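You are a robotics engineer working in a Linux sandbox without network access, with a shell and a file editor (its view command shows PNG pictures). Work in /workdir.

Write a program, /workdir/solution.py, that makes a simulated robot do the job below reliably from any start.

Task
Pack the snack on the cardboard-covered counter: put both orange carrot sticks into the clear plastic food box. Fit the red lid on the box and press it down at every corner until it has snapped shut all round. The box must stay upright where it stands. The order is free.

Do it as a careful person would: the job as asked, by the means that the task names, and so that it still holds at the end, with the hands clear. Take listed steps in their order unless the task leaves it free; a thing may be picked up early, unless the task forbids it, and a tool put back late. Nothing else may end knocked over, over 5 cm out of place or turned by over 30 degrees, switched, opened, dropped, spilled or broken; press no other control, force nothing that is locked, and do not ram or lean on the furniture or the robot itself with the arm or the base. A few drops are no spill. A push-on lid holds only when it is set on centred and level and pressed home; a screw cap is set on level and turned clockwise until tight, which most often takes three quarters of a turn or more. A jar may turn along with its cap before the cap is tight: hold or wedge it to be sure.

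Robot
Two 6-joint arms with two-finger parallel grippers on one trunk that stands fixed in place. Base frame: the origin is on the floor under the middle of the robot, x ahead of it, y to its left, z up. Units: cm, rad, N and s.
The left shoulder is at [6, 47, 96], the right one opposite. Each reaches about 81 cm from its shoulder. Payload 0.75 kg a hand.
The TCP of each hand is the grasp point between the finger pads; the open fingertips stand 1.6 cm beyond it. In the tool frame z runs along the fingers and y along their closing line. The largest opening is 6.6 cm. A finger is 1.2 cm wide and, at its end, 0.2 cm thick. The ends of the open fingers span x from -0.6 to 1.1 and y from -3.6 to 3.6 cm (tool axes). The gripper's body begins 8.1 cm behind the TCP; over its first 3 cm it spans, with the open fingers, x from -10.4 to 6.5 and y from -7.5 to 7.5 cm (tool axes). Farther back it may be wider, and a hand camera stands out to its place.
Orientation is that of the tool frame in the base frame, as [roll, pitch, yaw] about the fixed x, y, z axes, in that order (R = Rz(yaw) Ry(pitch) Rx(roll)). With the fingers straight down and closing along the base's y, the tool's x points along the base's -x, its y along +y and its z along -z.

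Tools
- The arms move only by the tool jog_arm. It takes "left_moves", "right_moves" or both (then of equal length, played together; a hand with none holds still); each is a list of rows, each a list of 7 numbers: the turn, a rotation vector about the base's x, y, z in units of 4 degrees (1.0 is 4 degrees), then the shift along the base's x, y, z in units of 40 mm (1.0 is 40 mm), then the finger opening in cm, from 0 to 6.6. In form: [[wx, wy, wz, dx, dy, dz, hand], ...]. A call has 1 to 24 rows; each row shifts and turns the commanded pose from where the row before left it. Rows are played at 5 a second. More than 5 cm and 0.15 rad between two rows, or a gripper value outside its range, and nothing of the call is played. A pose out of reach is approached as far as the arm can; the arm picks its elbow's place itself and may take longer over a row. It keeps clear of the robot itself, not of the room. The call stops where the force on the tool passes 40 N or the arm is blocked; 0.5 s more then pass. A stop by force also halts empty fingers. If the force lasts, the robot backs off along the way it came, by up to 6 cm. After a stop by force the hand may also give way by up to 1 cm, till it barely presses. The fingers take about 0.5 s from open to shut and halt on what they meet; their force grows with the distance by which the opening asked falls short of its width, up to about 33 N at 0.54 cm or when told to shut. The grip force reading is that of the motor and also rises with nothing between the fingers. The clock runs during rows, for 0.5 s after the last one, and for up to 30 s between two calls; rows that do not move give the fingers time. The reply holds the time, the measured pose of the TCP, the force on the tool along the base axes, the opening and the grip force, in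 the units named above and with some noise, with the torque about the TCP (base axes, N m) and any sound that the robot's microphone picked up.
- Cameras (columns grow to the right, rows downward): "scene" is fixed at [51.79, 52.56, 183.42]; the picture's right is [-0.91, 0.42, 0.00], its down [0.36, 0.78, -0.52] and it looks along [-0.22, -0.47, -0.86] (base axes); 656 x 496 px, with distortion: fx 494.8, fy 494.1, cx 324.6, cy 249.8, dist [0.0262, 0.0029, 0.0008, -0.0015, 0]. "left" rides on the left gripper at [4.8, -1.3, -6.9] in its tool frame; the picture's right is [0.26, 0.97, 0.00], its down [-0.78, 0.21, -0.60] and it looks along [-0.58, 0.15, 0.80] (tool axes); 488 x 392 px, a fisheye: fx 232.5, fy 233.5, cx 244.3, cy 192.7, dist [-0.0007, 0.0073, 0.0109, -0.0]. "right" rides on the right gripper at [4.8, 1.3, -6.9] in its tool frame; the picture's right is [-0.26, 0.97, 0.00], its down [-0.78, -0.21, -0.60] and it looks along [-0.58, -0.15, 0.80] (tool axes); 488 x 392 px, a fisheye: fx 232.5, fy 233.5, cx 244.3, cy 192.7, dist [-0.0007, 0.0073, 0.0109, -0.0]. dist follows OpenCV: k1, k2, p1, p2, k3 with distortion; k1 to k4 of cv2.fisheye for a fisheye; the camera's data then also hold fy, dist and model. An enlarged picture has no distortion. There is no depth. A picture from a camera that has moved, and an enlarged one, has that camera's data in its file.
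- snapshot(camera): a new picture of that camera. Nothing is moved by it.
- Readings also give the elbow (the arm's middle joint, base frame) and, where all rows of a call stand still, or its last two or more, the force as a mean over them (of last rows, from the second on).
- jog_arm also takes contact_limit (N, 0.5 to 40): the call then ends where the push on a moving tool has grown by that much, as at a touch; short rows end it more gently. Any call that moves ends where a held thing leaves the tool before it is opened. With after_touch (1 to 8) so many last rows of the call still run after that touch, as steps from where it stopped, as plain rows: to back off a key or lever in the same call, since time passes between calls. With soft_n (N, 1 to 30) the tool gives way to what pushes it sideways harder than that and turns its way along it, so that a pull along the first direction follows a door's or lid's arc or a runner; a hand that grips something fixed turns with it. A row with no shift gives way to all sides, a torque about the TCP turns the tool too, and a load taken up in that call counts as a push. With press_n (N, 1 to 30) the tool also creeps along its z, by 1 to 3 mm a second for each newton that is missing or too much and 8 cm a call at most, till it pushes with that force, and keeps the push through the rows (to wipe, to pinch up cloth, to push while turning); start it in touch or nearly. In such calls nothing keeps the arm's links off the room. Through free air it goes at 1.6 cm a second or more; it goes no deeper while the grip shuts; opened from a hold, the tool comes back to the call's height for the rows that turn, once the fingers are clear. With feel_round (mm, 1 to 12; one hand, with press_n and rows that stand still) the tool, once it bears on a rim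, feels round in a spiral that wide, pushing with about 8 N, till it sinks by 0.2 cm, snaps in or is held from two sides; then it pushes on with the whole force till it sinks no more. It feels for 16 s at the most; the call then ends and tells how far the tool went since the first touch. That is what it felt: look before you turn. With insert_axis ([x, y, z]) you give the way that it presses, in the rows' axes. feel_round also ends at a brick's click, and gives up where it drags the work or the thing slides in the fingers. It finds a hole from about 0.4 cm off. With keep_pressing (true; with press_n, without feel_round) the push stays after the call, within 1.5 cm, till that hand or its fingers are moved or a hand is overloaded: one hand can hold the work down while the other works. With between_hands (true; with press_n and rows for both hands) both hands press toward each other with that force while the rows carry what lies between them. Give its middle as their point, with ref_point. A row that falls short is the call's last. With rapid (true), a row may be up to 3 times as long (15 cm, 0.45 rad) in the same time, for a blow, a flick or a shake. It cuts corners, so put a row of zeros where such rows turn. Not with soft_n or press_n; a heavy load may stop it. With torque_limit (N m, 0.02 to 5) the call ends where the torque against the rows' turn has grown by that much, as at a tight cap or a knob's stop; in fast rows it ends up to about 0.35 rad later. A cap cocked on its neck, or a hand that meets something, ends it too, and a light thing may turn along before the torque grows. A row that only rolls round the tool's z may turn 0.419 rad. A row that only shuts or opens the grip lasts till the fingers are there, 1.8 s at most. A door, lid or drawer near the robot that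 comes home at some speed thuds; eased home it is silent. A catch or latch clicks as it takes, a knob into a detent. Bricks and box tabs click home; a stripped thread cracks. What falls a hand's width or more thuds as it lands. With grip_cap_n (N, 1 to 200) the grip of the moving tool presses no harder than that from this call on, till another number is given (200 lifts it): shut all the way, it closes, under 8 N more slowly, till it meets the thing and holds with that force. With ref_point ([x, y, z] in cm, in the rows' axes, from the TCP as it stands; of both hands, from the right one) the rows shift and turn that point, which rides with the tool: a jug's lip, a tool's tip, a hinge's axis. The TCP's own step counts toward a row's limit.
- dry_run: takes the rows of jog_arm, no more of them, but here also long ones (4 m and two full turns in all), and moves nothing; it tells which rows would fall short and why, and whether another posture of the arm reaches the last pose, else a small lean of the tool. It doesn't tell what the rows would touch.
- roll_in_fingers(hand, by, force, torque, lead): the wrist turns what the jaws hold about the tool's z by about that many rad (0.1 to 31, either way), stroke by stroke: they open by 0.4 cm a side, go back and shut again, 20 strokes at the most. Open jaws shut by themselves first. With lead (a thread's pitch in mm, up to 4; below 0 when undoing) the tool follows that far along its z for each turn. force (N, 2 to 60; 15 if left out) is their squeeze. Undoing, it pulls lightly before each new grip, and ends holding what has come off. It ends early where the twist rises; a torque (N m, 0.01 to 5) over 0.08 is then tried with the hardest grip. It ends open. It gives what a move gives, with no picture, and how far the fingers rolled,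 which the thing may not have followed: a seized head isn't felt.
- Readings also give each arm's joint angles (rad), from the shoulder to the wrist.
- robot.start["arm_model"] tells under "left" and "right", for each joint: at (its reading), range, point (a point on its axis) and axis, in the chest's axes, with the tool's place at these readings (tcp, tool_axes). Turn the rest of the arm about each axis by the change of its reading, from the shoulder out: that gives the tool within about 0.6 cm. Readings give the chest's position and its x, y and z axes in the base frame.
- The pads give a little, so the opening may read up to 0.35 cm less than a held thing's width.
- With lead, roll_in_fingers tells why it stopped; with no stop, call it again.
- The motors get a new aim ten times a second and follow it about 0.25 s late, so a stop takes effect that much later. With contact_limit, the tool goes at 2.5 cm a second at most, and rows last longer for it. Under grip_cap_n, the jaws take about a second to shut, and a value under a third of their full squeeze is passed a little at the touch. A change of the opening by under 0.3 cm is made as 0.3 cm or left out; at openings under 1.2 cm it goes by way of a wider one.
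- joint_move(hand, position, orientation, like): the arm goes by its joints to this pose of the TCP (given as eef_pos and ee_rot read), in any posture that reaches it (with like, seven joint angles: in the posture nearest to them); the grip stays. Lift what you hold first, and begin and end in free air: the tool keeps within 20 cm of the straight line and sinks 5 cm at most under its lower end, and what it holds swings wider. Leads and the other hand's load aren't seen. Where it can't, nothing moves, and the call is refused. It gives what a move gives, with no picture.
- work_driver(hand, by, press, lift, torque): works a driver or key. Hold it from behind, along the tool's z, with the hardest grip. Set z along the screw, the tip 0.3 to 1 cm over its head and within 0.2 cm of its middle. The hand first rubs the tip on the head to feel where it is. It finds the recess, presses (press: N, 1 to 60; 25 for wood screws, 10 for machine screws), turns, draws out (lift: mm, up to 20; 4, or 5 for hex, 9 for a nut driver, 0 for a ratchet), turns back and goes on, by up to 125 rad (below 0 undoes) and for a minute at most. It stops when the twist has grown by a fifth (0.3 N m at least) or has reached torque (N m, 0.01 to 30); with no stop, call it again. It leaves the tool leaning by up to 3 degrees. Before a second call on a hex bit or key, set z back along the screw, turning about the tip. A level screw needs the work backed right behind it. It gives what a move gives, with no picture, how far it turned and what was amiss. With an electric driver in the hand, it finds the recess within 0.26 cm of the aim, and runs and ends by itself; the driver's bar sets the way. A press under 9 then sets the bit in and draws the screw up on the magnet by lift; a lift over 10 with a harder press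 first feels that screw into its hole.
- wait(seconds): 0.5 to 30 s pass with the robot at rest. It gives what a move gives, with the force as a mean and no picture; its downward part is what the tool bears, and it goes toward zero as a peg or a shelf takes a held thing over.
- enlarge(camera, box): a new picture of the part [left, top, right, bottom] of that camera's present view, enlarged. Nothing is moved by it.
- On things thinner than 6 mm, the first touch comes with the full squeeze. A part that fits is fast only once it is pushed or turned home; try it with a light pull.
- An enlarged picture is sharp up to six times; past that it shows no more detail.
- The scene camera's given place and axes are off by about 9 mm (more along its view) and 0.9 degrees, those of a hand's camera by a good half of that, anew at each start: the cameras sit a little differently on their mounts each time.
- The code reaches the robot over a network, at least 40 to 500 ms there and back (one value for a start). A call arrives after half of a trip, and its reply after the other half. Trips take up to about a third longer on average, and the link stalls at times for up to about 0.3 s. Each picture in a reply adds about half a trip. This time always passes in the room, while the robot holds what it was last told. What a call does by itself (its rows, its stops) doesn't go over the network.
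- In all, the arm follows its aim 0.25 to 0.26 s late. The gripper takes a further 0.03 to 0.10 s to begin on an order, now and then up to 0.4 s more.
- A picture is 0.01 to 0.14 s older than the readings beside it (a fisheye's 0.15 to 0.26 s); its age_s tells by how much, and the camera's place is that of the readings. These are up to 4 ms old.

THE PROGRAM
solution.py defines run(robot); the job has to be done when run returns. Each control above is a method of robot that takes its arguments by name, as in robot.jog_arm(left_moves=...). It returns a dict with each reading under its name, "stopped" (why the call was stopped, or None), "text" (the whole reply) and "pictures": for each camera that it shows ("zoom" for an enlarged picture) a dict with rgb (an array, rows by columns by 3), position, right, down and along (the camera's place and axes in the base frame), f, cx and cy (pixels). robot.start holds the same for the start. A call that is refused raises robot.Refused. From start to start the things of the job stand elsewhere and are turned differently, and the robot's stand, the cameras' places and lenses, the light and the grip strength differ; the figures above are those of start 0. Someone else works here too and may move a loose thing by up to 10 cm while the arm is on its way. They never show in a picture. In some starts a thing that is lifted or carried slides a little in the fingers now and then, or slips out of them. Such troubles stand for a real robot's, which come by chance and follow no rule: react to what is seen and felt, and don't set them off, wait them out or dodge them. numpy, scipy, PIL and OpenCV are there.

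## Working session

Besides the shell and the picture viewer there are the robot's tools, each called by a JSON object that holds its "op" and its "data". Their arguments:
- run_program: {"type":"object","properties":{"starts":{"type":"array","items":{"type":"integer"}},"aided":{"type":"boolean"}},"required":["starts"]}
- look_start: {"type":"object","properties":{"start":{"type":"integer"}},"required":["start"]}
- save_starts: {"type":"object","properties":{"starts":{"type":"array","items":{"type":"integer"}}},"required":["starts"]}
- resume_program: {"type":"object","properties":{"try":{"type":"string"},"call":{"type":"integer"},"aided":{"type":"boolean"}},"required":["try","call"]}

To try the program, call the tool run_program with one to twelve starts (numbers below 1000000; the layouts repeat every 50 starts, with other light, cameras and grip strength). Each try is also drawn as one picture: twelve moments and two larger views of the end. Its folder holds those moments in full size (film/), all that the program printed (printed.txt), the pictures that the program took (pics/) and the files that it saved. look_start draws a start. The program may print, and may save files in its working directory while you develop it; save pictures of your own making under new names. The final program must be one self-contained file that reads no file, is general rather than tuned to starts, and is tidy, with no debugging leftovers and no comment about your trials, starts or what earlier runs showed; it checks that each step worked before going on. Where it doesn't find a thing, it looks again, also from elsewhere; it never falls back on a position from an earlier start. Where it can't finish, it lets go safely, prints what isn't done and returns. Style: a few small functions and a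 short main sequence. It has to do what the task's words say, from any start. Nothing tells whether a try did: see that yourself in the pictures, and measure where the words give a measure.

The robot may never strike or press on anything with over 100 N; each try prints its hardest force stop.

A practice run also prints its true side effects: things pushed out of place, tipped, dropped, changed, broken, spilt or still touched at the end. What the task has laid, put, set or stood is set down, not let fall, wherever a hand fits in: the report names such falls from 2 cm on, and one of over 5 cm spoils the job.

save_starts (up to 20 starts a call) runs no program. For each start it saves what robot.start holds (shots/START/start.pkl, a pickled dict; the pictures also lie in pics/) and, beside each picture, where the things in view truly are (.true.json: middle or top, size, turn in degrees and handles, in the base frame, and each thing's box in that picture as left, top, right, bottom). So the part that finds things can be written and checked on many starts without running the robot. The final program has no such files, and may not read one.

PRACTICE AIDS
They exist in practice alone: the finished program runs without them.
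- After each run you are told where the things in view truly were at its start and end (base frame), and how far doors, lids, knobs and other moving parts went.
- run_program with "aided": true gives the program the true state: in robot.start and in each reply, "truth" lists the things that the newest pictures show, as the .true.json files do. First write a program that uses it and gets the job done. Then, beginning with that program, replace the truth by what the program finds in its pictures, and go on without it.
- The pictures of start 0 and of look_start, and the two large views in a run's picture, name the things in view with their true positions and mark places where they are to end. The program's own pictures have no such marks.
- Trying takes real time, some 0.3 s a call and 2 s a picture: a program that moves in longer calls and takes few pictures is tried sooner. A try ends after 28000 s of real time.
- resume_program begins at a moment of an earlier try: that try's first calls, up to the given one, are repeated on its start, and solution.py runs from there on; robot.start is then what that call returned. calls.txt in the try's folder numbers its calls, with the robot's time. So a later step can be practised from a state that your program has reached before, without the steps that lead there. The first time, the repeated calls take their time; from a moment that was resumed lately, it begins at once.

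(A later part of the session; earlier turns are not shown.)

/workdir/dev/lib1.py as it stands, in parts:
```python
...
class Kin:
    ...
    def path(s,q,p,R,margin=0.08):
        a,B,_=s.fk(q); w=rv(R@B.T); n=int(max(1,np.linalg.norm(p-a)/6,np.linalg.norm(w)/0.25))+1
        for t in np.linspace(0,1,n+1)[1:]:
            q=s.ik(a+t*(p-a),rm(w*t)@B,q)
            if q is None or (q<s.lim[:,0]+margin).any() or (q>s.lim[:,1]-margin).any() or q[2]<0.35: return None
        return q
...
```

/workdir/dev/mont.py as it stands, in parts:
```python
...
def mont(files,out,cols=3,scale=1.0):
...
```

{"op": "run_program", "data": {"starts": [10,4,20,22], "aided": true}}

```text
start 10: the program ran to its end; ended at 133 s after 87 calls; force stops 0; side effects: none; picture: runs/011_start10/film.png
truly, at the start (base frame, cm): carrot stick middle [50.4, 14.7, 92.0], turned -33.0 degrees; food box middle [40.8, -3.8, 94.5], turned -88.0 degrees; carrot stick middle [32.7, 19.2, 92.0], turned -138.0 degrees; lid middle [36.0, -27.0, 93.3], turned -90.0 degrees; battery pack middle [56.9, 1.0, 94.1], turned -90.0 degrees; outer right hinge screw middle [59.7, 13.6, 94.6], slid to 0.0 (shut 0.0, open 1.2); inner right hinge screw middle [59.7, 18.4, 94.6], slid to 0.0 (shut 0.0, open 1.2); right door hinge middle [61.8, 16.0, 93.8], slid to -0.0 (shut 0.0, open 0.8)
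truly, at the end (base frame, cm): carrot stick middle [50.4, 14.7, 92.0], turned -33.0 degrees; food box middle [41.6, -4.1, 94.5], turned -89.0 degrees; carrot stick middle [32.7, 19.2, 92.0], turned -138.0 degrees; lid middle [41.5, -3.6, 98.3], turned -89.0 degrees; battery pack middle [56.9, 1.0, 94.1], turned -90.0 degrees; outer right hinge screw middle [59.7, 13.6, 94.6], slid to 0.0 (shut 0.0, open 1.2); inner right hinge screw middle [59.7, 18.4, 94.6], slid to 0.0 (shut 0.0, open 1.2); right door hinge middle [61.8, 16.0, 93.8], slid to -0.0 (shut 0.0, open 0.8); cordless driver trigger middle [68.1, -1.8, 94.1], slid to -0.0 (shut 0.0, open 0.8); cordless driver middle [67.1, -0.8, 94.1], turned -90.0 degrees; driver bit middle [72.5, -9.1, 94.1], turned to -0.0 degrees (shut 0.0, open 360.0); hinged cabinet door middle [69.0, 29.0, 92.4], turned -90.0 degrees; left door hinge middle [61.8, 42.0, 93.8], slid to -0.0 (shut 0.0, open 0.8)
truly, parts that move: outer right hinge screw slides from 0 (shut) to 12 (open) mm: 0 at the start, 0 to 0 on the way, 0 at the end; inner right hinge screw slides from 0 (shut) to 12 (open) mm: 0 at the start, 0 to 0 on the way, 0 at the end; right door hinge slides from 0 (shut) to 8 (open) mm: -0 at the start, -0 to -0 on the way, -0 at the end; left door hinge slides from 0 (shut) to 8 (open) mm: -0 at the start, -0 to -0 on the way, -0 at the end; cordless driver trigger slides from 0 (shut) to 8 (open) mm: -0 at the start, -0 to -0 on the way, -0 at the end; driver bit turns from 0 (shut) to 360 (open) degrees: -0 at the start, -0 to -0 on the way, -0 at the end

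start 4: the program ran to its end; ended at 56 s after 32 calls; force stops 0; side effects: none; picture: runs/011_start4/film.png
truly, at the start (base frame, cm): carrot stick middle [53.6, 32.0, 92.0], turned 76.0 degrees; food box middle [41.0, 0.3, 94.5], turned 151.0 degrees; carrot stick middle [34.8, 20.3, 92.0], turned -178.0 degrees; countertop sample middle [43.0, -63.5, 94.5], turned -90.0 degrees; countertop sample middle [43.0, -63.6, 92.5], turned -92.0 degrees; lid middle [36.0, -22.0, 93.3], turned -90.0 degrees; outer right hinge screw middle [59.7, 18.6, 94.6], slid to 0.0 (shut 0.0, open 1.2); inner right hinge screw middle [59.7, 23.4, 94.6], slid to 0.0 (shut 0.0, open 1.2); battery pack middle [56.9, 6.0, 94.1], turned -90.0 degrees; countertop sample middle [43.1, -76.1, 94.5], turned -90.0 degrees; right door hinge middle [61.8, 21.0, 93.8], slid to -0.0 (shut 0.0, open 0.8); countertop sample middle [43.1, -76.2, 92.5], turned -87.0 degrees; quartz offcut middle [67.0, -54.0, 92.5], turned -87.0 degrees
truly, at the end (base frame, cm): carrot stick middle [53.6, 32.0, 92.0], turned 76.0 degrees; food box middle [41.9, 1.6, 94.5], turned 147.0 degrees; carrot stick middle [34.8, 20.3, 92.0], turned -178.0 degrees; lid middle [41.9, 1.7, 97.6], turned -33.0 degrees; battery pack middle [56.9, 6.0, 94.1], turned -90.0 degrees; outer right hinge screw middle [59.7, 18.6, 94.6], slid to 0.0 (shut 0.0, open 1.2); inner right hinge screw middle [59.7, 23.4, 94.6], slid to 0.0 (shut 0.0, open 1.2); right door hinge middle [61.8, 21.0, 93.8], slid to -0.0 (shut 0.0, open 0.8); cordless driver trigger middle [68.1, 3.2, 94.1], slid to -0.0 (shut 0.0, open 0.8); cordless driver middle [67.2, 4.3, 94.1], turned -90.0 degrees; driver bit middle [72.5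, -4.1, 94.1], turned to -0.0 degrees (shut 0.0, open 360.0); quartz offcut middle [67.0, -30.0, 92.5], turned -93.0 degrees; hinged cabinet door middle [69.0, 34.0, 92.4], turned -90.0 degrees; left door hinge middle [61.8, 47.0, 93.8], slid to -0.0 (shut 0.0, open 0.8)
truly, parts that move: outer right hinge screw slides from 0 (shut) to 12 (open) mm: 0 at the start, 0 to 0 on the way, 0 at the end; inner right hinge screw slides from 0 (shut) to 12 (open) mm: 0 at the start, 0 to 0 on the way, 0 at the end; right door hinge slides from 0 (shut) to 8 (open) mm: -0 at the start, -0 to -0 on the way, -0 at the end; cordless driver trigger slides from 0 (shut) to 8 (open) mm: -0 at the start, -0 to -0 on the way, -0 at the end; driver bit turns from 0 (shut) to 360 (open) degrees: -0 at the start, -0 to -0 on the way, -0 at the end; left door hinge slides from 0 (shut) to 8 (open) mm: -0 at the start, -0 to -0 on the way, -0 at the end; inner left hinge screw slides from 0 (shut) to 12 (open) mm: 0 at the start, 0 to 0 on the way, 0 at the end

start 20: the program ran to its end; ended at 44 s after 33 calls; force stops 0; side effects: food box was pushed out of place; picture: runs/011_start20/film.png
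truly, at the start (base frame, cm): carrot stick middle [46.9, 25.9, 92.0], turned -146.0 degrees; food box middle [45.3, 4.3, 94.5], turned -123.0 degrees; carrot stick middle [37.6, 23.6, 92.0], turned -72.0 degrees; lid middle [36.0, -22.0, 93.3], turned -90.0 degrees; battery pack middle [56.9, 6.0, 94.1], turned -90.0 degrees; outer right hinge screw middle [59.7, 18.6, 94.6], slid to 0.0 (shut 0.0, open 1.2); inner right hinge screw middle [59.7, 23.4, 94.6], slid to 0.0 (shut 0.0, open 1.2); right door hinge middle [61.8, 21.0, 93.8], slid to -0.0 (shut 0.0, open 0.8)
truly, at the end (base frame, cm): carrot stick middle [46.9, 25.9, 92.0], turned -146.0 degrees; food box middle [45.0, 13.5, 94.5], turned -129.0 degrees; carrot stick middle [37.6, 23.6, 92.0], turned -72.0 degrees; lid middle [39.5, 4.9, 96.5], turned -119.0 degrees; battery pack middle [56.9, 6.0, 94.1], turned -90.0 degrees; outer right hinge screw middle [59.7, 18.6, 94.6], slid to 0.0 (shut 0.0, open 1.2); inner right hinge screw middle [59.7, 23.4, 94.6], slid to 0.0 (shut 0.0, open 1.2); right door hinge middle [61.8, 21.0, 93.8], slid to -0.0 (shut 0.0, open 0.8); cordless driver trigger middle [68.1, 3.2, 94.1], slid to -0.0 (shut 0.0, open 0.8); cordless driver middle [67.2, 4.3, 94.1], turned -90.0 degrees; hinged cabinet door middle [69.0, 34.0, 92.4], turned -90.0 degrees; driver bit middle [72.5, -4.1, 94.1], turned to -0.0 degrees (shut 0.0, open 360.0); driver direction switch middle [76.1, 5.0, 94.4], turned to 0.0 degrees (shut 0.0, open 50.0)
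truly, parts that move: outer right hinge screw slides from 0 (shut) to 12 (open) mm: 0 at the start, 0 to 0 on the way, 0 at the end; inner right hinge screw slides from 0 (shut) to 12 (open) mm: 0 at the start, 0 to 0 on the way, 0 at the end; right door hinge slides from 0 (shut) to 8 (open) mm: -0 at the start, -0 to -0 on the way, -0 at the end; cordless driver trigger slides from 0 (shut) to 8 (open) mm: -0 at the start, -0 to -0 on the way, -0 at the end; left door hinge slides from 0 (shut) to 8 (open) mm: -0 at the start, -0 to -0 on the way, -0 at the end; driver direction switch turns from 0 (shut) to 50 (open) degrees: 0 at the start, 0 to 0 on the way, 0 at the end; driver bit turns from 0 (shut) to 360 (open) degrees: -0 at the start, -0 to -0 on the way, -0 at the end

start 22: the program ran to its end; ended at 53 s after 32 calls; force stops 0; side effects: none; picture: runs/011_start22/film.png
truly, at the start (base frame, cm): carrot stick middle [54.7, 32.1, 92.0], turned 29.0 degrees; food box middle [43.9, -2.2, 94.5], turned 45.0 degrees; carrot stick middle [51.0, 10.6, 92.0], turned -20.0 degrees; lid middle [41.0, -22.0, 93.3], turned -90.0 degrees; battery pack middle [61.9, 6.0, 94.1], turned -90.0 degrees; outer right hinge screw middle [64.7, 18.6, 94.6], slid to 0.0 (shut 0.0, open 1.2); inner right hinge screw middle [64.7, 23.4, 94.6], slid to 0.0 (shut 0.0, open 1.2); right door hinge middle [66.8, 21.0, 93.8], slid to -0.0 (shut 0.0, open 0.8)
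truly, at the end (base frame, cm): carrot stick middle [54.7, 32.1, 92.0], turned 29.0 degrees; food box middle [43.9, -2.3, 94.5], turned 45.0 degrees; carrot stick middle [51.0, 10.6, 92.0], turned -20.0 degrees; lid middle [43.7, -2.1, 98.1], turned 44.0 degrees; battery pack middle [61.9, 6.0, 94.1], turned -90.0 degrees; outer right hinge screw middle [64.7, 18.6, 94.6], slid to 0.0 (shut 0.0, open 1.2); inner right hinge screw middle [64.7, 23.4, 94.6], slid to 0.0 (shut 0.0, open 1.2); cordless driver trigger middle [73.1, 3.2, 94.1], slid to -0.0 (shut 0.0, open 0.8); right door hinge middle [66.8, 21.0, 93.8], slid to -0.0 (shut 0.0, open 0.8); driver bit middle [77.5, -4.1, 94.1], turned to -0.0 degrees (shut 0.0, open 360.0); cordless driver middle [72.2, 4.2, 94.1], turned -90.0 degrees; quartz offcut middle [72.0, -30.0, 92.5], turned -93.0 degrees; driver direction switch middle [81.1, 5.0, 94.4], turned to 0.0 degrees (shut 0.0, open 50.0); hinged cabinet door middle [74.0, 34.0, 92.4], turned -90.0 degrees
truly, parts that move: outer right hinge screw slides from 0 (shut) to 12 (open) mm: 0 at the start, 0 to 0 on the way, 0 at the end; inner right hinge screw slides from 0 (shut) to 12 (open) mm: 0 at the start, 0 to 0 on the way, 0 at the end; right door hinge slides from 0 (shut) to 8 (open) mm: -0 at the start, -0 to -0 on the way, -0 at the end; cordless driver trigger slides from 0 (shut) to 8 (open) mm: -0 at the start, -0 to -0 on the way, -0 at the end; driver bit turns from 0 (shut) to 360 (open) degrees: -0 at the start, -0 to -0 on the way, -0 at the end; driver direction switch turns from 0 (shut) to 50 (open) degrees: 0 at the start, 0 to 0 on the way, 0 at the end
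```

```bash
cd /workdir; ls -la --time-style=full-iso runs/011*/out.txt | cut -c30-; for s in 10 4; do echo "#### $s"; grep -v "^101.[83]" runs/011_start$s/out.txt | sed 's/\[91.5, 97.6\]//; s/, /,/g' | cut -c1-150; done
```

```text
 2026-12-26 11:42:12.072426959 +0000 runs/011_start10/out.txt
 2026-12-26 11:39:27.736434339 +0000 runs/011_start20/out.txt
 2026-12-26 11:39:33.703896435 +0000 runs/011_start22/out.txt
 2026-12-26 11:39:38.886763702 +0000 runs/011_start4/out.txt
#### 10
=== test 0.25 0 0
at [ 0.11  0.05 -0.02 -0.11 -0.12  0.22] [-4.3 -1.8  4.1] ([36.0,-27.0,93.3],-90.0,0,[92.5,94.2])
shut 1.94 22.1 ([35.8,-27.0,93.6],-90.0,6,[92.2,94.9])
up 1.9 ([35.9,-27.1,103.7],-90.0,6,[102.2,105.1])
over 1.9 ([40.4,-4.5,101.7],-88.0,3,[100.6,102.7]) [ 1.2   0.33  1.41 -0.74  1.18 -0.19]
101.2 rise 0.18 [2.4 8.  3.7] 1.9 ([41.0,-3.7,99.6],-88.0,0,[98.7,100.5]) ([40.8,-3.8,94.5],-88.0,0,)
98.9 rise 0.14 [0.7 4.8 6.8] 1.9 ([41.0,-3.8,98.6],-88.0,0,[97.7,99.4]) ([40.8,-3.8,94.5],-88.0,0,)
open ([40.8,-3.8,97.6],-88.0,0,[96.7,98.4]) ([40.8,-3.8,94.5],-88.0,0,)
back ([40.8,-3.8,97.6],-88.0,0,[96.7,98.4]) ([40.8,-3.8,94.5],-88.0,0,)
=== test 0 0.25 0
at [ 0.02 -0.1  -0.09  0.   -0.   -0.01] [-3.5 -8.4  2.1] ([40.8,-3.8,97.6],-88.0,0,[96.7,98.4])
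shut 1.94 22.3 ([40.6,-3.8,97.8],-88.0,3,[96.6,98.9])
up 1.9 ([40.7,-3.5,100.5],-87.0,6,[98.9,102.1])
over 1.9 ([40.2,-3.7,99.6],-87.0,4,[98.1,101.0]) [ 1.21  0.38  1.4  -0.74  1.18 -0.19]
101.2 rise 0.10 [-0.7  1.3  6. ] 1.9 ([40.6,-3.2,101.3],-88.0,1,[100.3,102.3]) ([40.7,-3.7,94.5],-88.0,0,)
98.9 rise 0.08 [-0.1  4.3 10.8] 1.9 ([40.8,-3.6,98.8],-90.0,4,[97.3,100.3]) ([40.7,-3.9,94.5],-88.0,0,)
open ([41.1,-3.5,98.5],-89.0,10,[96.1,101.0]) ([40.7,-3.9,94.5],-88.0,0,)
back ([40.8,-3.8,97.9],-88.0,4,[96.4,99.4]) ([40.7,-3.8,94.5],-89.0,0,)
=== test -0.25 0 2
at [ 0.01 -0.03  0.22  0.41 -0.22  0.11] [-4.3 -9.2  0.5] ([40.8,-3.8,97.9],-88.0,4,[96.4,99.4])
shut 1.94 22.0 ([40.7,-3.9,98.0],-90.0,3,[96.6,99.4])
up 1.94 ([40.9,-3.6,100.8],-90.0,5,[99.1,102.4])
over 1.94 ([40.4,-3.8,99.4],-89.0,8,[97.3,101.5]) [ 1.21  0.37  1.4  -0.74  1.18 -0.19]
101.2 rise -0.20 [-1.7 -2.4 -7.8] 1.94 ([40.5,-4.0,100.8],-87.0,5,[99.0,102.5]) ([40.8,-4.0,94.5],-90.0,0,)
98.9 rise -0.10 [1.8 7.6 3.3] 1.94 ([40.5,-4.0,99.3],-87.0,4,[97.8,100.8]) ([40.8,-4.1,94.5],-89.0,0,)
open ([40.3,-4.1,98.1],-88.0,9,[96.4,99.7]) ([40.8,-4.1,94.5],-89.0,0,)
back ([40.3,-4.1,98.1],-88.0,9,[96.4,99.7]) ([40.8,-4.1,94.5],-89.0,0,)
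=== test 0.5 0 0
at [ 0.05  0.02 -0.12  0.01 -0.17  0.11] [-2.9 -4.6  3. ] ([40.3,-4.1,98.1],-88.0,9,[96.4,99.7])
shut 1.16 22.5 ([39.7,-4.1,100.1],-88.0,42,[96.1,104.0])
up 1.16 ([39.8,-3.8,102.9],-88.0,41,[98.7,107.1])
over 1.16 ([40.0,-3.8,102.3],-87.0,32,[98.7,106.0]) [ 1.21  0.36  1.4  -0.74  1.18 -0.2 ]
101.2 rise -0.46 [-2.3 -4.6 -8.3] 1.12 ([41.9,-4.1,100.3],-89.0,4,[99.1,101.6]) ([41.4,-4.0,94.5],-88.0,0,)
98.9 rise -0.49 [14.4 22.   9.3] 1.09 ([42.0,-3.9,98.9],-88.0,6,[97.6,100.2]) ([41.4,-4.0,94.5],-88.0,0,)
open ([41.6,-3.9,98.3],-88.0,11,[96.3,100.4]) ([41.1,-4.0,94.5],-88.0,0,)
back ([41.6,-3.9,98.3],-88.0,11,[96.3,100.4]) ([41.1,-4.0,94.5],-88.0,0,)
=== test 0 0.5 0
at [ 0.04 -0.04  0.27  0.7  -0.38  0.11] [-1.8 -0.6  5.1] ([41.6,-3.9,98.3],-88.0,9,[96.5,100.2])
shut 1.94 22.4 ([41.5,-4.0,98.4],-89.0,2,[97.3,99.4])
up 1.94 ([41.6,-3.8,101.1],-88.0,3,[99.7,102.4])
over 1.94 ([40.2,-3.8,99.7],-88.0,8,[97.8,101.6]) [ 1.22  0.37  1.4  -0.75  1.18 -0.19]
101.2 rise 0.01 [0.1 4.3 5.4] 1.94 ([41.5,-3.4,100.7],-88.0,2,[99.6,101.9]) ([41.6,-4.0,94.5],-88.0,0,)
98.9 rise -0.08 [-0.6  3.   9.5] 1.9 ([41.7,-3.7,98.9],-90.0,4,[97.3,100.4]) ([41.6,-4.1,94.5],-89.0,0,)
open ([41.9,-3.6,98.5],-89.0,10,[96.1,101.0]) ([41.6,-4.1,94.5],-89.0,0,)
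back ([41.5,-3.6,98.3],-89.0,7,[96.4,100.2]) ([41.6,-4.1,94.5],-89.0,0,)
#### 4
=== test 0 -0.35 0
at [-0.02 -0.19  0.06 -0.29 -0.4   0.1 ] [-4.3 -8.9  8.4] ([35.9,-22.0,93.4],-90.0,2,[92.4,94.4])
shut 1.42 6.6 ([35.0,-22.0,94.3],-90.0,25,[91.5,97.2])
up 1.32 ([35.0,-22.0,104.4],-91.0,31,[101.2,107.7])
over 1.32 ([41.0,-0.1,103.1],-32.0,25,[100.2,106.1]) [ 0.88  0.17  1.67  0.26  0.58 -1.93]
101.2 rise -0.18 [-5.8 -7.3 -3.4] 1.32 ([41.4,0.2,100.3],-29.0,3,[99.0,101.6]) ([41.0,0.3,94.5],151.0,0,)
98.9 rise -0.18 [11.6 13.9 14.3] 1.26 ([41.3,0.3,99.2],-27.0,7,[97.4,101.0]) ([41.1,0.4,94.5],150.0,0,)
open ([41.6,0.9,99.0],-28.0,4,[97.4,100.6]) ([41.1,0.4,94.5],150.0,0,)
back ([41.1,0.4,97.6],-30.0,0,[96.7,98.4]) ([41.1,0.4,94.5],150.0,0,)
=== test -0.4 0 0
at [ 0.07 -0.09  0.09 -0.1  -0.4  -0.48] [-11.4 -12.5  -2.2] ([41.1,0.5,97.6],-30.0,0,[96.7,98.4])
shut 0.0 6.6 ([41.9,1.7,97.6],-33.0,0,[96.7,98.4])
up 0.0 ([41.9,1.7,97.6],-33.0,0,[96.7,98.4])
```

```bash
cd /workdir; for s in 20 22; do echo "#### $s"; grep -v "^101.[83]" runs/011_start$s/out.txt | sed 's/\[91.5, 97.6\]//; s/, /,/g' | cut -c1-130; done; python3 - <<'E'
import sys; sys.path.insert(0,'dev')
from lib1 import *; from mont import mont
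P=pickle.load(open('runs/011_start10/pics.pkl','rb'))
print([(t,k) for t,k,p,r in P])
mont([cv2.convertScaleAbs(p['rgb'][...,::-1].copy(),alpha=1.8) for t,k,p,r in P[:2]],'v/a.png',2,1.2)
E
```

```text
#### 20
=== test 0 0 0
at [ 0.09 -0.01 -0.23 -0.15  0.19  0.06] [-8.6 -5.3 -1.5] ([36.2,-21.9,93.4],-90.0,1,[92.5,94.3])
shut 2.11 31.9 ([36.7,-21.9,93.9],-91.0,5,[92.3,95.5])
up 1.48 ([35.6,-22.1,101.3],-94.0,36,[97.5,105.1])
over 1.48 ([44.1,4.3,99.9],-125.0,47,[95.3,104.5]) [ 1.24  0.75  0.74 -0.82  1.51  0.11]
101.2 rise -0.41 [ 2.1 11.9  0.5] 1.44 ([45.4,10.0,98.9],-117.0,10,[97.0,100.8]) ([46.2,13.3,94.5],-119.0,0,)
98.9 rise -0.37 [ -2.9 -10.6   3.1] 1.44 ([45.3,10.6,99.3],-116.0,10,[97.4,101.1]) ([46.2,13.3,94.5],-119.0,0,)
open ([45.2,10.7,98.7],-116.0,7,[97.1,100.4]) ([46.2,13.3,94.5],-119.0,0,)
back ([42.1,10.0,98.2],-129.0,3,[96.8,99.6]) ([44.9,13.5,94.5],-129.0,0,)
=== test 0 0 0
at [-0.84 -3.12  0.82  5.51  3.82  1.82] [ -2.4 -10.6   1.1] ([39.5,4.9,96.5],-119.0,22,[92.3,100.7])
shut 0.0 25.6 ([39.5,4.9,96.5],-119.0,22,[92.3,100.7])
up 0.0 ([39.5,4.9,96.5],-119.0,22,[92.3,100.7])
#### 22
=== test 0 0 0
at [ 0.07 -0.17 -0.26  0.11 -0.12 -0.3 ] [-2.1 -8.6  2.7] ([41.0,-22.0,93.3],-90.0,0,[92.5,94.2])
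shut 2.12 10.3 ([41.1,-22.0,93.4],-90.0,1,[92.4,94.4])
up 1.97 ([41.3,-21.6,102.7],-88.0,7,[101.0,104.3])
over 1.97 ([44.9,-5.4,101.2],17.0,16,[99.0,103.4]) [ 0.52  0.34  1.39  0.77  1.26 -3.06]
101.2 rise -0.14 [31.1 15.2  1. ] 1.97 ([44.1,-2.2,98.8],44.0,9,[96.5,101.1]) ([43.9,-2.2,94.5],44.0,0,)
98.9 rise -0.22 [29.6 14.7  1.1] 1.97 ([44.1,-2.2,98.8],44.0,8,[96.6,101.1]) ([43.9,-2.2,94.5],44.0,0,)
open ([43.8,-2.2,98.2],44.0,10,[96.6,99.9]) ([43.9,-2.3,94.6],44.0,1,[91.5,97.7])
back ([43.7,-2.1,98.1],44.0,9,[96.5,99.7]) ([43.9,-2.3,94.5],45.0,0,)
=== test 0 0 0
at [ 1.71 -0.58  1.84  0.33 13.43 -5.06] [-12.8  -6.6  -5.1] ([43.7,-2.1,98.1],44.0,9,[96.5,99.7])
shut 0.03 0.1 ([43.7,-2.1,98.1],44.0,9,[96.5,99.7])
up 0.03 ([43.7,-2.1,98.1],44.0,9,[96.5,99.7])
[('gripper', 'zoom'), ('gripper', 'zoom'), ('far', 'right'), ('box', 'left'), ('box', 'zoom'), ('box', 'zoom'), ('near', 'right'), ('hover', 'zoom'), ('hover', 'zoom'), ('hover', 'right'), ('on', 'zoom'), ('hover', 'zoom'), ('hover', 'zoom'), ('on', 'zoom')]
```

View /workdir/v/a.png

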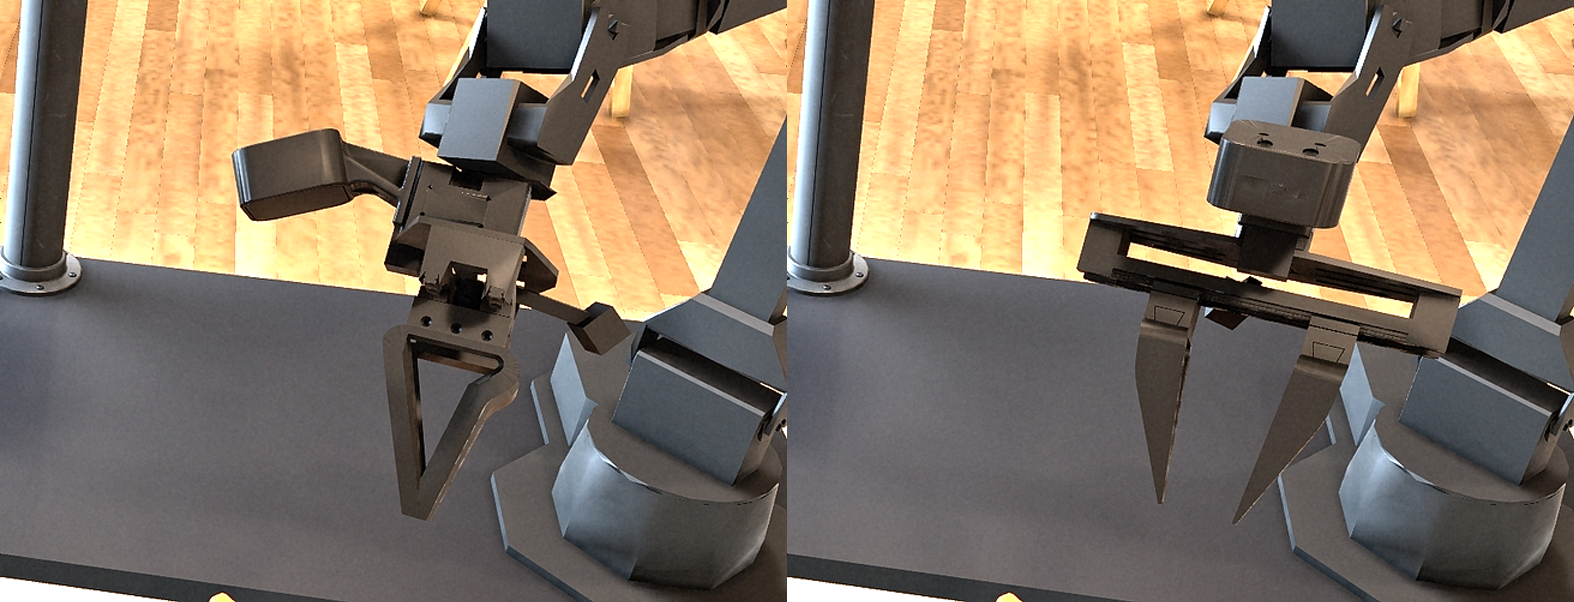

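```bash
cd /workdir && ls . dev runs v && cat dev/lib1.py && cat dev/e8.py && cat dev/lay.py dev/mont.py; nproc; free -g
```

```text
.:
dev
pics
runs
shots
solution.py
start0
v

dev:
e1.py
e2.py
e3.py
e4.py
e5.py
e6.py
e7.py
e8.py
lay.py
lib0.py
lib1.py
mont.py

runs:
003_start10
004_start10
005_start10
006_start10
007_start10
008_start10
009_start10
009_start22
009_start4
010_start10
011_start10
011_start20
011_start22
011_start4

v:
a.png
m0.png
m12.png
m18.png
m24.png
m30.png
m36.png
m6.png
import numpy as np, cv2, pickle, re
from scipy.spatial.transform import Rotation as Rot
np.set_printoptions(precision=2,suppress=True,linewidth=200)
DOWN=np.diag([-1.,1,-1]); UP=np.array([0,0,1.])
def rz(d): return Rot.from_euler('z',d,degrees=True).as_matrix()
def ry(d): return Rot.from_euler('y',d,degrees=True).as_matrix()
def rx(d): return Rot.from_euler('x',d,degrees=True).as_matrix()
def rv(R): return Rot.from_matrix(R).as_rotvec()
def rm(w): return cv2.Rodrigues(np.asarray(w,float))[0]
LOG=[]
def thing(r,n): return [x for x in r['truth'] if x['name']==n]
J6=[0,1,3,4,5,6]
class Kin:
    def __init__(s,start,side):
        m=start['arm_model'][side]; c=np.array([0,0,start['chest position'][2]])
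        s.q0=np.array(m['at'])[J6]; s.lim=np.array(m['range'])[J6]
        s.pt=np.array(m['point'])[J6]+c; s.ax=np.array(m['axis'])[J6]; s.ax/=np.linalg.norm(s.ax,axis=1)[:,None]
        s.p0=np.array(m['tcp'])+c; s.R0=Rot.from_matrix(np.array(m['tool_axes']).T).as_matrix()
    def fk(s,q):
        R=np.eye(3); t=np.zeros(3); pts=[]; axs=[]
        for a,p,d in zip(s.ax,s.pt,q-s.q0):
            pts.append(R@p+t); axs.append(R@a)
            Q=rm(a*d); t=R@(p-Q@p)+t; R=R@Q
        p=R@s.p0+t; axs=np.array(axs)
        return p,R@s.R0,np.vstack([np.cross(axs,p-np.array(pts)).T,axs.T])
    def ik(s,p,R,q):
        q=np.array(q,float); W=np.array([1,1,1,20,20,20.])
        for i in range(40):
            a,B,J=s.fk(q); e=np.r_[p-a,rv(R@B.T)]*W
            if np.abs(e).max()<1e-3: return q
            J=J*W[:,None]; d=np.linalg.solve(J.T@J+0.05*np.eye(6),J.T@e); q+=d*min(1,0.3/np.abs(d).max())
        return None
    def path(s,q,p,R,margin=0.08):
        a,B,_=s.fk(q); w=rv(R@B.T); n=int(max(1,np.linalg.norm(p-a)/6,np.linalg.norm(w)/0.25))+1
        for t in np.linspace(0,1,n+1)[1:]:
            q=s.ik(a+t*(p-a),rm(w*t)@B,q)
            if q is None or (q<s.lim[:,0]+margin).any() or (q>s.lim[:,1]-margin).any() or q[2]<0.35: return None
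        return q
class Arm:
    def __init__(s,robot,side):
        s.robot=robot; s.side=side; s.K=Kin(robot.start,side) if 'arm_model' in robot.start else None; s.read(robot.start); s.grip=float(np.clip(s.opening,0,6.6)); s.cp,s.cR=s.p.copy(),s.R.copy()
    def read(s,r):
        s.r=r
        s.p=np.array(r[s.side+'_eef_pos']); s.R=Rot.from_euler('xyz',r[s.side+'_ee_rot']).as_matrix()
        s.opening=r[s.side+'_opening']; s.f=np.array(r[s.side+'_force']); s.q=np.array(r[s.side+'_joint angles'])[J6]
    def send(s,p,R,grip=None,step=3.,still=0,**k):
        if grip is not None: s.grip=grip
        d=p-s.cp; w=rv(R@s.cR.T)
        n=int(max(1,np.ceil(np.linalg.norm(d)/step),np.ceil(np.linalg.norm(w)/(0.04*step))))
        rows=[[*(np.degrees(w)/4/n),*(d/4/n),s.grip]]*n+[[0]*6+[s.grip]]*still
        for i in range(0,len(rows),24):
            r=s.robot.jog_arm(**{s.side+'_moves':[list(map(float,x)) for x in rows[i:i+24]]},**k); s.read(r)
            if r['stopped']: break
        s.cp,s.cR=(s.p.copy(),s.R.copy()) if r['stopped'] else (np.array(p,float),R.copy())
        LOG.append((s.side,s.cp,s.cR,{k:v for k,v in r.items() if k!='pictures'}))
        extra=[l for l in r['text'].split('\n') if not re.match(r'(t:|left|right|chest|stops so)',l)]
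        if extra: print('   >>',r['t'],extra)
        return r
    def by(s,d=(0,0,0),**k): return s.send(s.cp+np.array(d),s.cR,**k)
    def go(s,p,R,n=2,**k):
        s.send(p,R,**k)
        for i in range(n-1): s.fix(p,R)
    def fix(s,p,R,**k): return s.send(s.cp+p-s.p,R@s.R.T@s.cR,still=1,**k)
    def err(s,p,R): return np.r_[s.p-p,np.degrees(rv(s.R@R.T))]
def tr(r,n):
    t=thing(r,n); return (t[0]['centre'],t[0]['yaw'],t[0]['tilt'],t[0]['foot_top_z']) if t else None

def zoom(robot,c,half=13):
    p=robot.start['pictures'].get('scene') or robot.snapshot(camera='scene')['pictures']['scene']; d=np.array(c)-p['position']; z=d@p['along']
    u=p['cx']+p['f']*d@p['right']/z; v=p['cy']+p['f']*d@p['down']/z; h=half*p['f']/z
    return robot.enlarge(camera='scene',box=[int(max(0,u-h)),int(max(0,v-h*.75)),int(min(655,u+h)),int(min(495,v+h*.75))])
def run(robot):
    import sys
    sys.stdout=open('out.txt','w')
    try: main(robot)
    finally: pickle.dump(LOG,open('log.pkl','wb')); sys.stdout.close(); sys.stdout=sys.__stdout__
def project(p,X):
    d=np.atleast_2d(X)-p['position']; x,y,z=d@p['right'],d@p['down'],d@p['along']
    if p.get('model')=='fisheye':
        r=np.hypot(x,y)+1e-9; t=np.arctan2(r,z); k=p['dist']; s=t*(1+k[0]*t**2+k[1]*t**4+k[2]*t**6+k[3]*t**8)/r
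    else: s=1/z
    return np.c_[p['cx']+p['f']*x*s,p['cy']+p.get('fy',p['f'])*y*s]
PICS=[]
def keep(r,tag):
    for k,p in r['pictures'].items(): PICS.append((tag,k,p,LOG[-1][3] if LOG else None)); pickle.dump(PICS,open('pics.pkl','wb'))
def handzoom(A,c,half=13):
    sg=1 if A.side=='right' else -1
    al=np.array([-0.578,-0.153*sg,0.802]); ri=np.array([-0.255*sg,0.967,0]); dn=np.cross(al,ri)
    p=dict(position=A.p+A.R@[4.78,1.28*sg,-6.9],right=A.R@ri,down=A.R@dn,along=A.R@al,f=232.5,cx=244.3,cy=192.7,model='fisheye',dist=[0,0.0073,0.0109,0])
    u,v=project(p,c)[0]; h=232*half/np.linalg.norm(c-p['position'])
    return A.robot.enlarge(camera=A.side,box=[int(max(0,u-h)),int(max(0,v-h*.8)),int(min(487,u+h)),int(min(391,v+h*.8))])
def watch_pose(c,az,el,dist):
    R=rz(az+180)@ry(-(90-el-12))@DOWN
    cam=c+dist*(rz(az)@ry(-el)@[1,0,0])
    return cam-R@[4.78,0,-6.9],R
def grasp(al,be,off,flip,deep=0.6):
    G=ry(-al)@rx(be)@rz(90+flip)@DOWN
    a=np.radians(al); y=np.array([np.cos(a),0,np.sin(a)]); z=np.array([np.sin(a),0,-np.cos(a)])
    return np.array([-3.7,off,0])+(deep-0.6*abs(np.sin(np.radians(be))))*z-1.0*y-1.57*G[:,2],G
def main(robot):
    A=Arm(robot,'right'); L=Arm(robot,'left')
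    lid=thing(robot.start,'lid')[0]; box=thing(robot.start,'food box')[0]; bc=np.array(box['centre'])
    al,be,off,cap,tests={-88:(52,0,0,200,[(0.25,0,0),(0,0.25,0),(-0.25,0,2),(0.5,0,0),(0,0.5,0)]),151:(52,0,0,8,[(0,-0.35,0),(-0.4,0,0),(0,0,-3.5),(0.35,0.35,0),(0,0.8,0)]),-123:(54,17,4.5,200,[(0,0,0),(0,0,0)]),45:(52,0,4.5,12,[(0,0,0),(0,0,0)])}[int(box['yaw'])]
    if int(box['yaw'])==-88:
        p=robot.start['pictures']['scene']; c=np.array([42,22,112.]); v=c-p['position']; v/=np.linalg.norm(v)
        x=np.cross(v,UP); x/=np.linalg.norm(x); z=np.cross(v,x)
        for X in (x,v):
            R=np.c_[X,np.cross(z,X),z]
            if L.K.path(L.q,c,R) is None: R=R@rz(180)
            L.go(c,R,grip=3); keep(zoom(robot,c-7*z,17),'gripper')
    L.go(*watch_pose(bc+2*UP,95,42,31),grip=6.6)
    rad=np.degrees(np.arctan2(bc[1]+47,bc[0]-6))
    az=rad+(box['yaw']+90-rad+90)%180-90
    sg=1 if az<rad else -1
    g,G=grasp(al,sg*be,-sg*off,0)
    c=np.array([*lid['centre'][:2],94.2]); Y=rz(lid['yaw']+90)
    A.go(c+Y@g-(Y@G)[:,2]*14+2*UP,Y@G,grip=6.6)
    keep(robot.snapshot(camera='right'),'far')
    keep(robot.snapshot(camera='left'),'box'); keep(handzoom(L,bc),'box'); keep(zoom(robot,bc),'box')
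    for k,(dx,dy,dw) in enumerate(tests):
        print('=== test',dx,dy,dw)
        if k:
            t=thing(A.r,'lid')[0]; c=np.array(t['centre'])+[0,0,0.85]; Y=rz(az+(t['yaw']+90-az+90)%180-90)
        p,R=c+Y@g,Y@G; zz=R[:,2]
        A.go(p-zz*2.5,R,grip=3.2)
        if not k: keep(robot.snapshot(camera='right'),'near')
        A.send(A.cp+zz*2.5,A.cR,step=0.8); A.fix(p,R)
        print('at',A.err(p,R),A.f,tr(A.r,'lid'))
        r=A.by(grip=0,still=5,grip_cap_n=cap); print('shut',A.opening,r['right_finger_force'],tr(r,'lid'))
        r=A.by([0,0,5 if k else 11],step=1.5); print('up',A.opening,tr(r,'lid'))
        if A.opening<1: break
        Y2=rz(az); c2=np.array([*bc[:2],102.5]); g2,G2=grasp(al-8,sg*be,-sg*off,0)
        A.send(c2+Y2@g2,Y2@G2,step=2.5); print('over',A.opening,tr(A.r,'lid'),A.q)
        if A.opening<1: break
        for h in (101.8,101.3,101.2,98.9):
            t=thing(A.r,'lid')[0]; lc=np.array(t['centre']); b=thing(A.r,'food box')[0]
            dyaw=(b['yaw']+dw-t['yaw']+90)%180-90
            rise=lc[2]-(A.p+A.R@G2.T@(np.array([-4.2,-sg*off,-0.85])-g2))[2]+0.15
            tilt=t['tilt']*np.sign(rise) if h>101.25 else 0
            Q=rz(dyaw if h>100 else 0)@Y2@ry(tilt)@Y2.T
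            goal=np.array([*b['centre'][:2],h-0.85])+Y2@[dx,dy,0]
            p,R=goal+Q@(A.p-lc),Q@A.R
            A.fix(p,R,step=0.7); print(h,'rise %.2f'%rise,A.f,A.opening,tr(A.r,'lid'),tr(A.r,'food box'))
            if h==101.2 and k<2: keep(handzoom(L,bc+3*UP),'hover'); keep(zoom(robot,bc+3*UP),'hover')
            if h==101.2 and k<1: keep(robot.snapshot(camera='right'),'hover')
        A.by(grip=3.2,still=3); print('open',tr(A.r,'lid'),tr(A.r,'food box'))
        A.by(-A.R[:,2]*4,step=1); print('back',tr(A.r,'lid'),tr(A.r,'food box'))
        if k in (0,len(tests)-1): keep(handzoom(L,bc+UP),'on')
import json,pickle,numpy as np
def layout(s):
    t=json.load(open(f'/workdir/shots/{s}/pics/000_scene.true.json'))['things']
    g=lambda n:[x for x in t if x['name']==n]
    return dict(box=g('food box')[0],lid=g('lid')[0],car=g('carrot stick'))
import cv2,glob,sys,numpy as np,os
def mont(files,out,cols=3,scale=1.0):
    ims=[]
    for f in files:
        im=cv2.imread(f) if isinstance(f,str) else f
        im=cv2.resize(im,None,fx=scale,fy=scale,interpolation=cv2.INTER_CUBIC if scale>1 else cv2.INTER_AREA)
        if isinstance(f,str): cv2.putText(im,os.path.basename(f)[:-4],(5,18),0,0.55,(0,255,255),2)
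        ims.append(im)
    h=max(i.shape[0] for i in ims); w=max(i.shape[1] for i in ims)
    rows=(len(ims)+cols-1)//cols
    M=np.zeros((h*rows,w*min(cols,len(ims)),3),np.uint8)
    for k,i in enumerate(ims): M[k//cols*h:k//cols*h+i.shape[0],k%cols*w:k%cols*w+i.shape[1]]=i
    cv2.imwrite(out,M)
if __name__=='__main__':
    cols=int(sys.argv[1]); sc=float(sys.argv[2]); mont(sys.argv[3:],'/workdir/v/a.png',cols,sc)
2
               total        used        free      shared  buff/cache   available
Mem:               3           0           3           0           0           3
Swap:              0           0           0
```

View /workdir/start0/pics/000_scene.png

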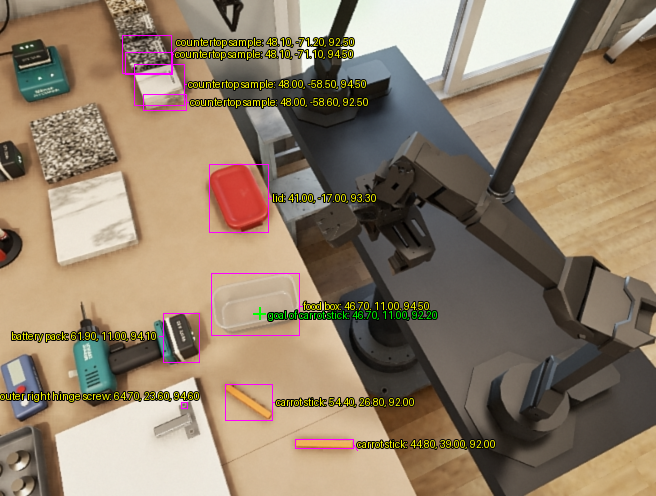

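```bash
cd /workdir && cat > dev/show.py <<'E'
import pickle,sys,cv2,numpy as np
sys.path.insert(0,'/workdir/dev')
from mont import mont
def load(d): return pickle.load(open(f'/workdir/runs/{d}/pics.pkl','rb'))
if __name__=='__main__':
    P=load(sys.argv[1]); ims=[]
    idx=[int(i) for i in sys.argv[4:]] or range(len(P))
    for i in idx:
        tag,k,p,r=P[i]; im=np.ascontiguousarray(p['rgb'][:,:,::-1]); print(i,tag,k,im.shape,p['f'])
        s=640/im.shape[1]; im=cv2.resize(im,None,fx=s,fy=s,interpolation=cv2.INTER_AREA if s<1 else cv2.INTER_CUBIC)
        cv2.putText(im,f'{i} {tag} {k}',(5,18),0,0.55,(0,255,255),2); ims.append(im)
    mont(ims,'/workdir/v/a.png',int(sys.argv[2]),float(sys.argv[3]))
E
python3 dev/show.py 011_start10 3 0.9 2 3 4 5 6 7 8 9 10
```

```text
2 far right (392, 488, 3) 232.5
3 box left (392, 488, 3) 232.5
4 box zoom (488, 488, 3) 452.3
5 box zoom (502, 656, 3) 2021.8
6 near right (392, 488, 3) 232.5
7 hover zoom (488, 488, 3) 434.1
8 hover zoom (502, 656, 3) 1968.6
9 hover right (392, 488, 3) 232.5
10 on zoom (488, 488, 3) 448.0
```

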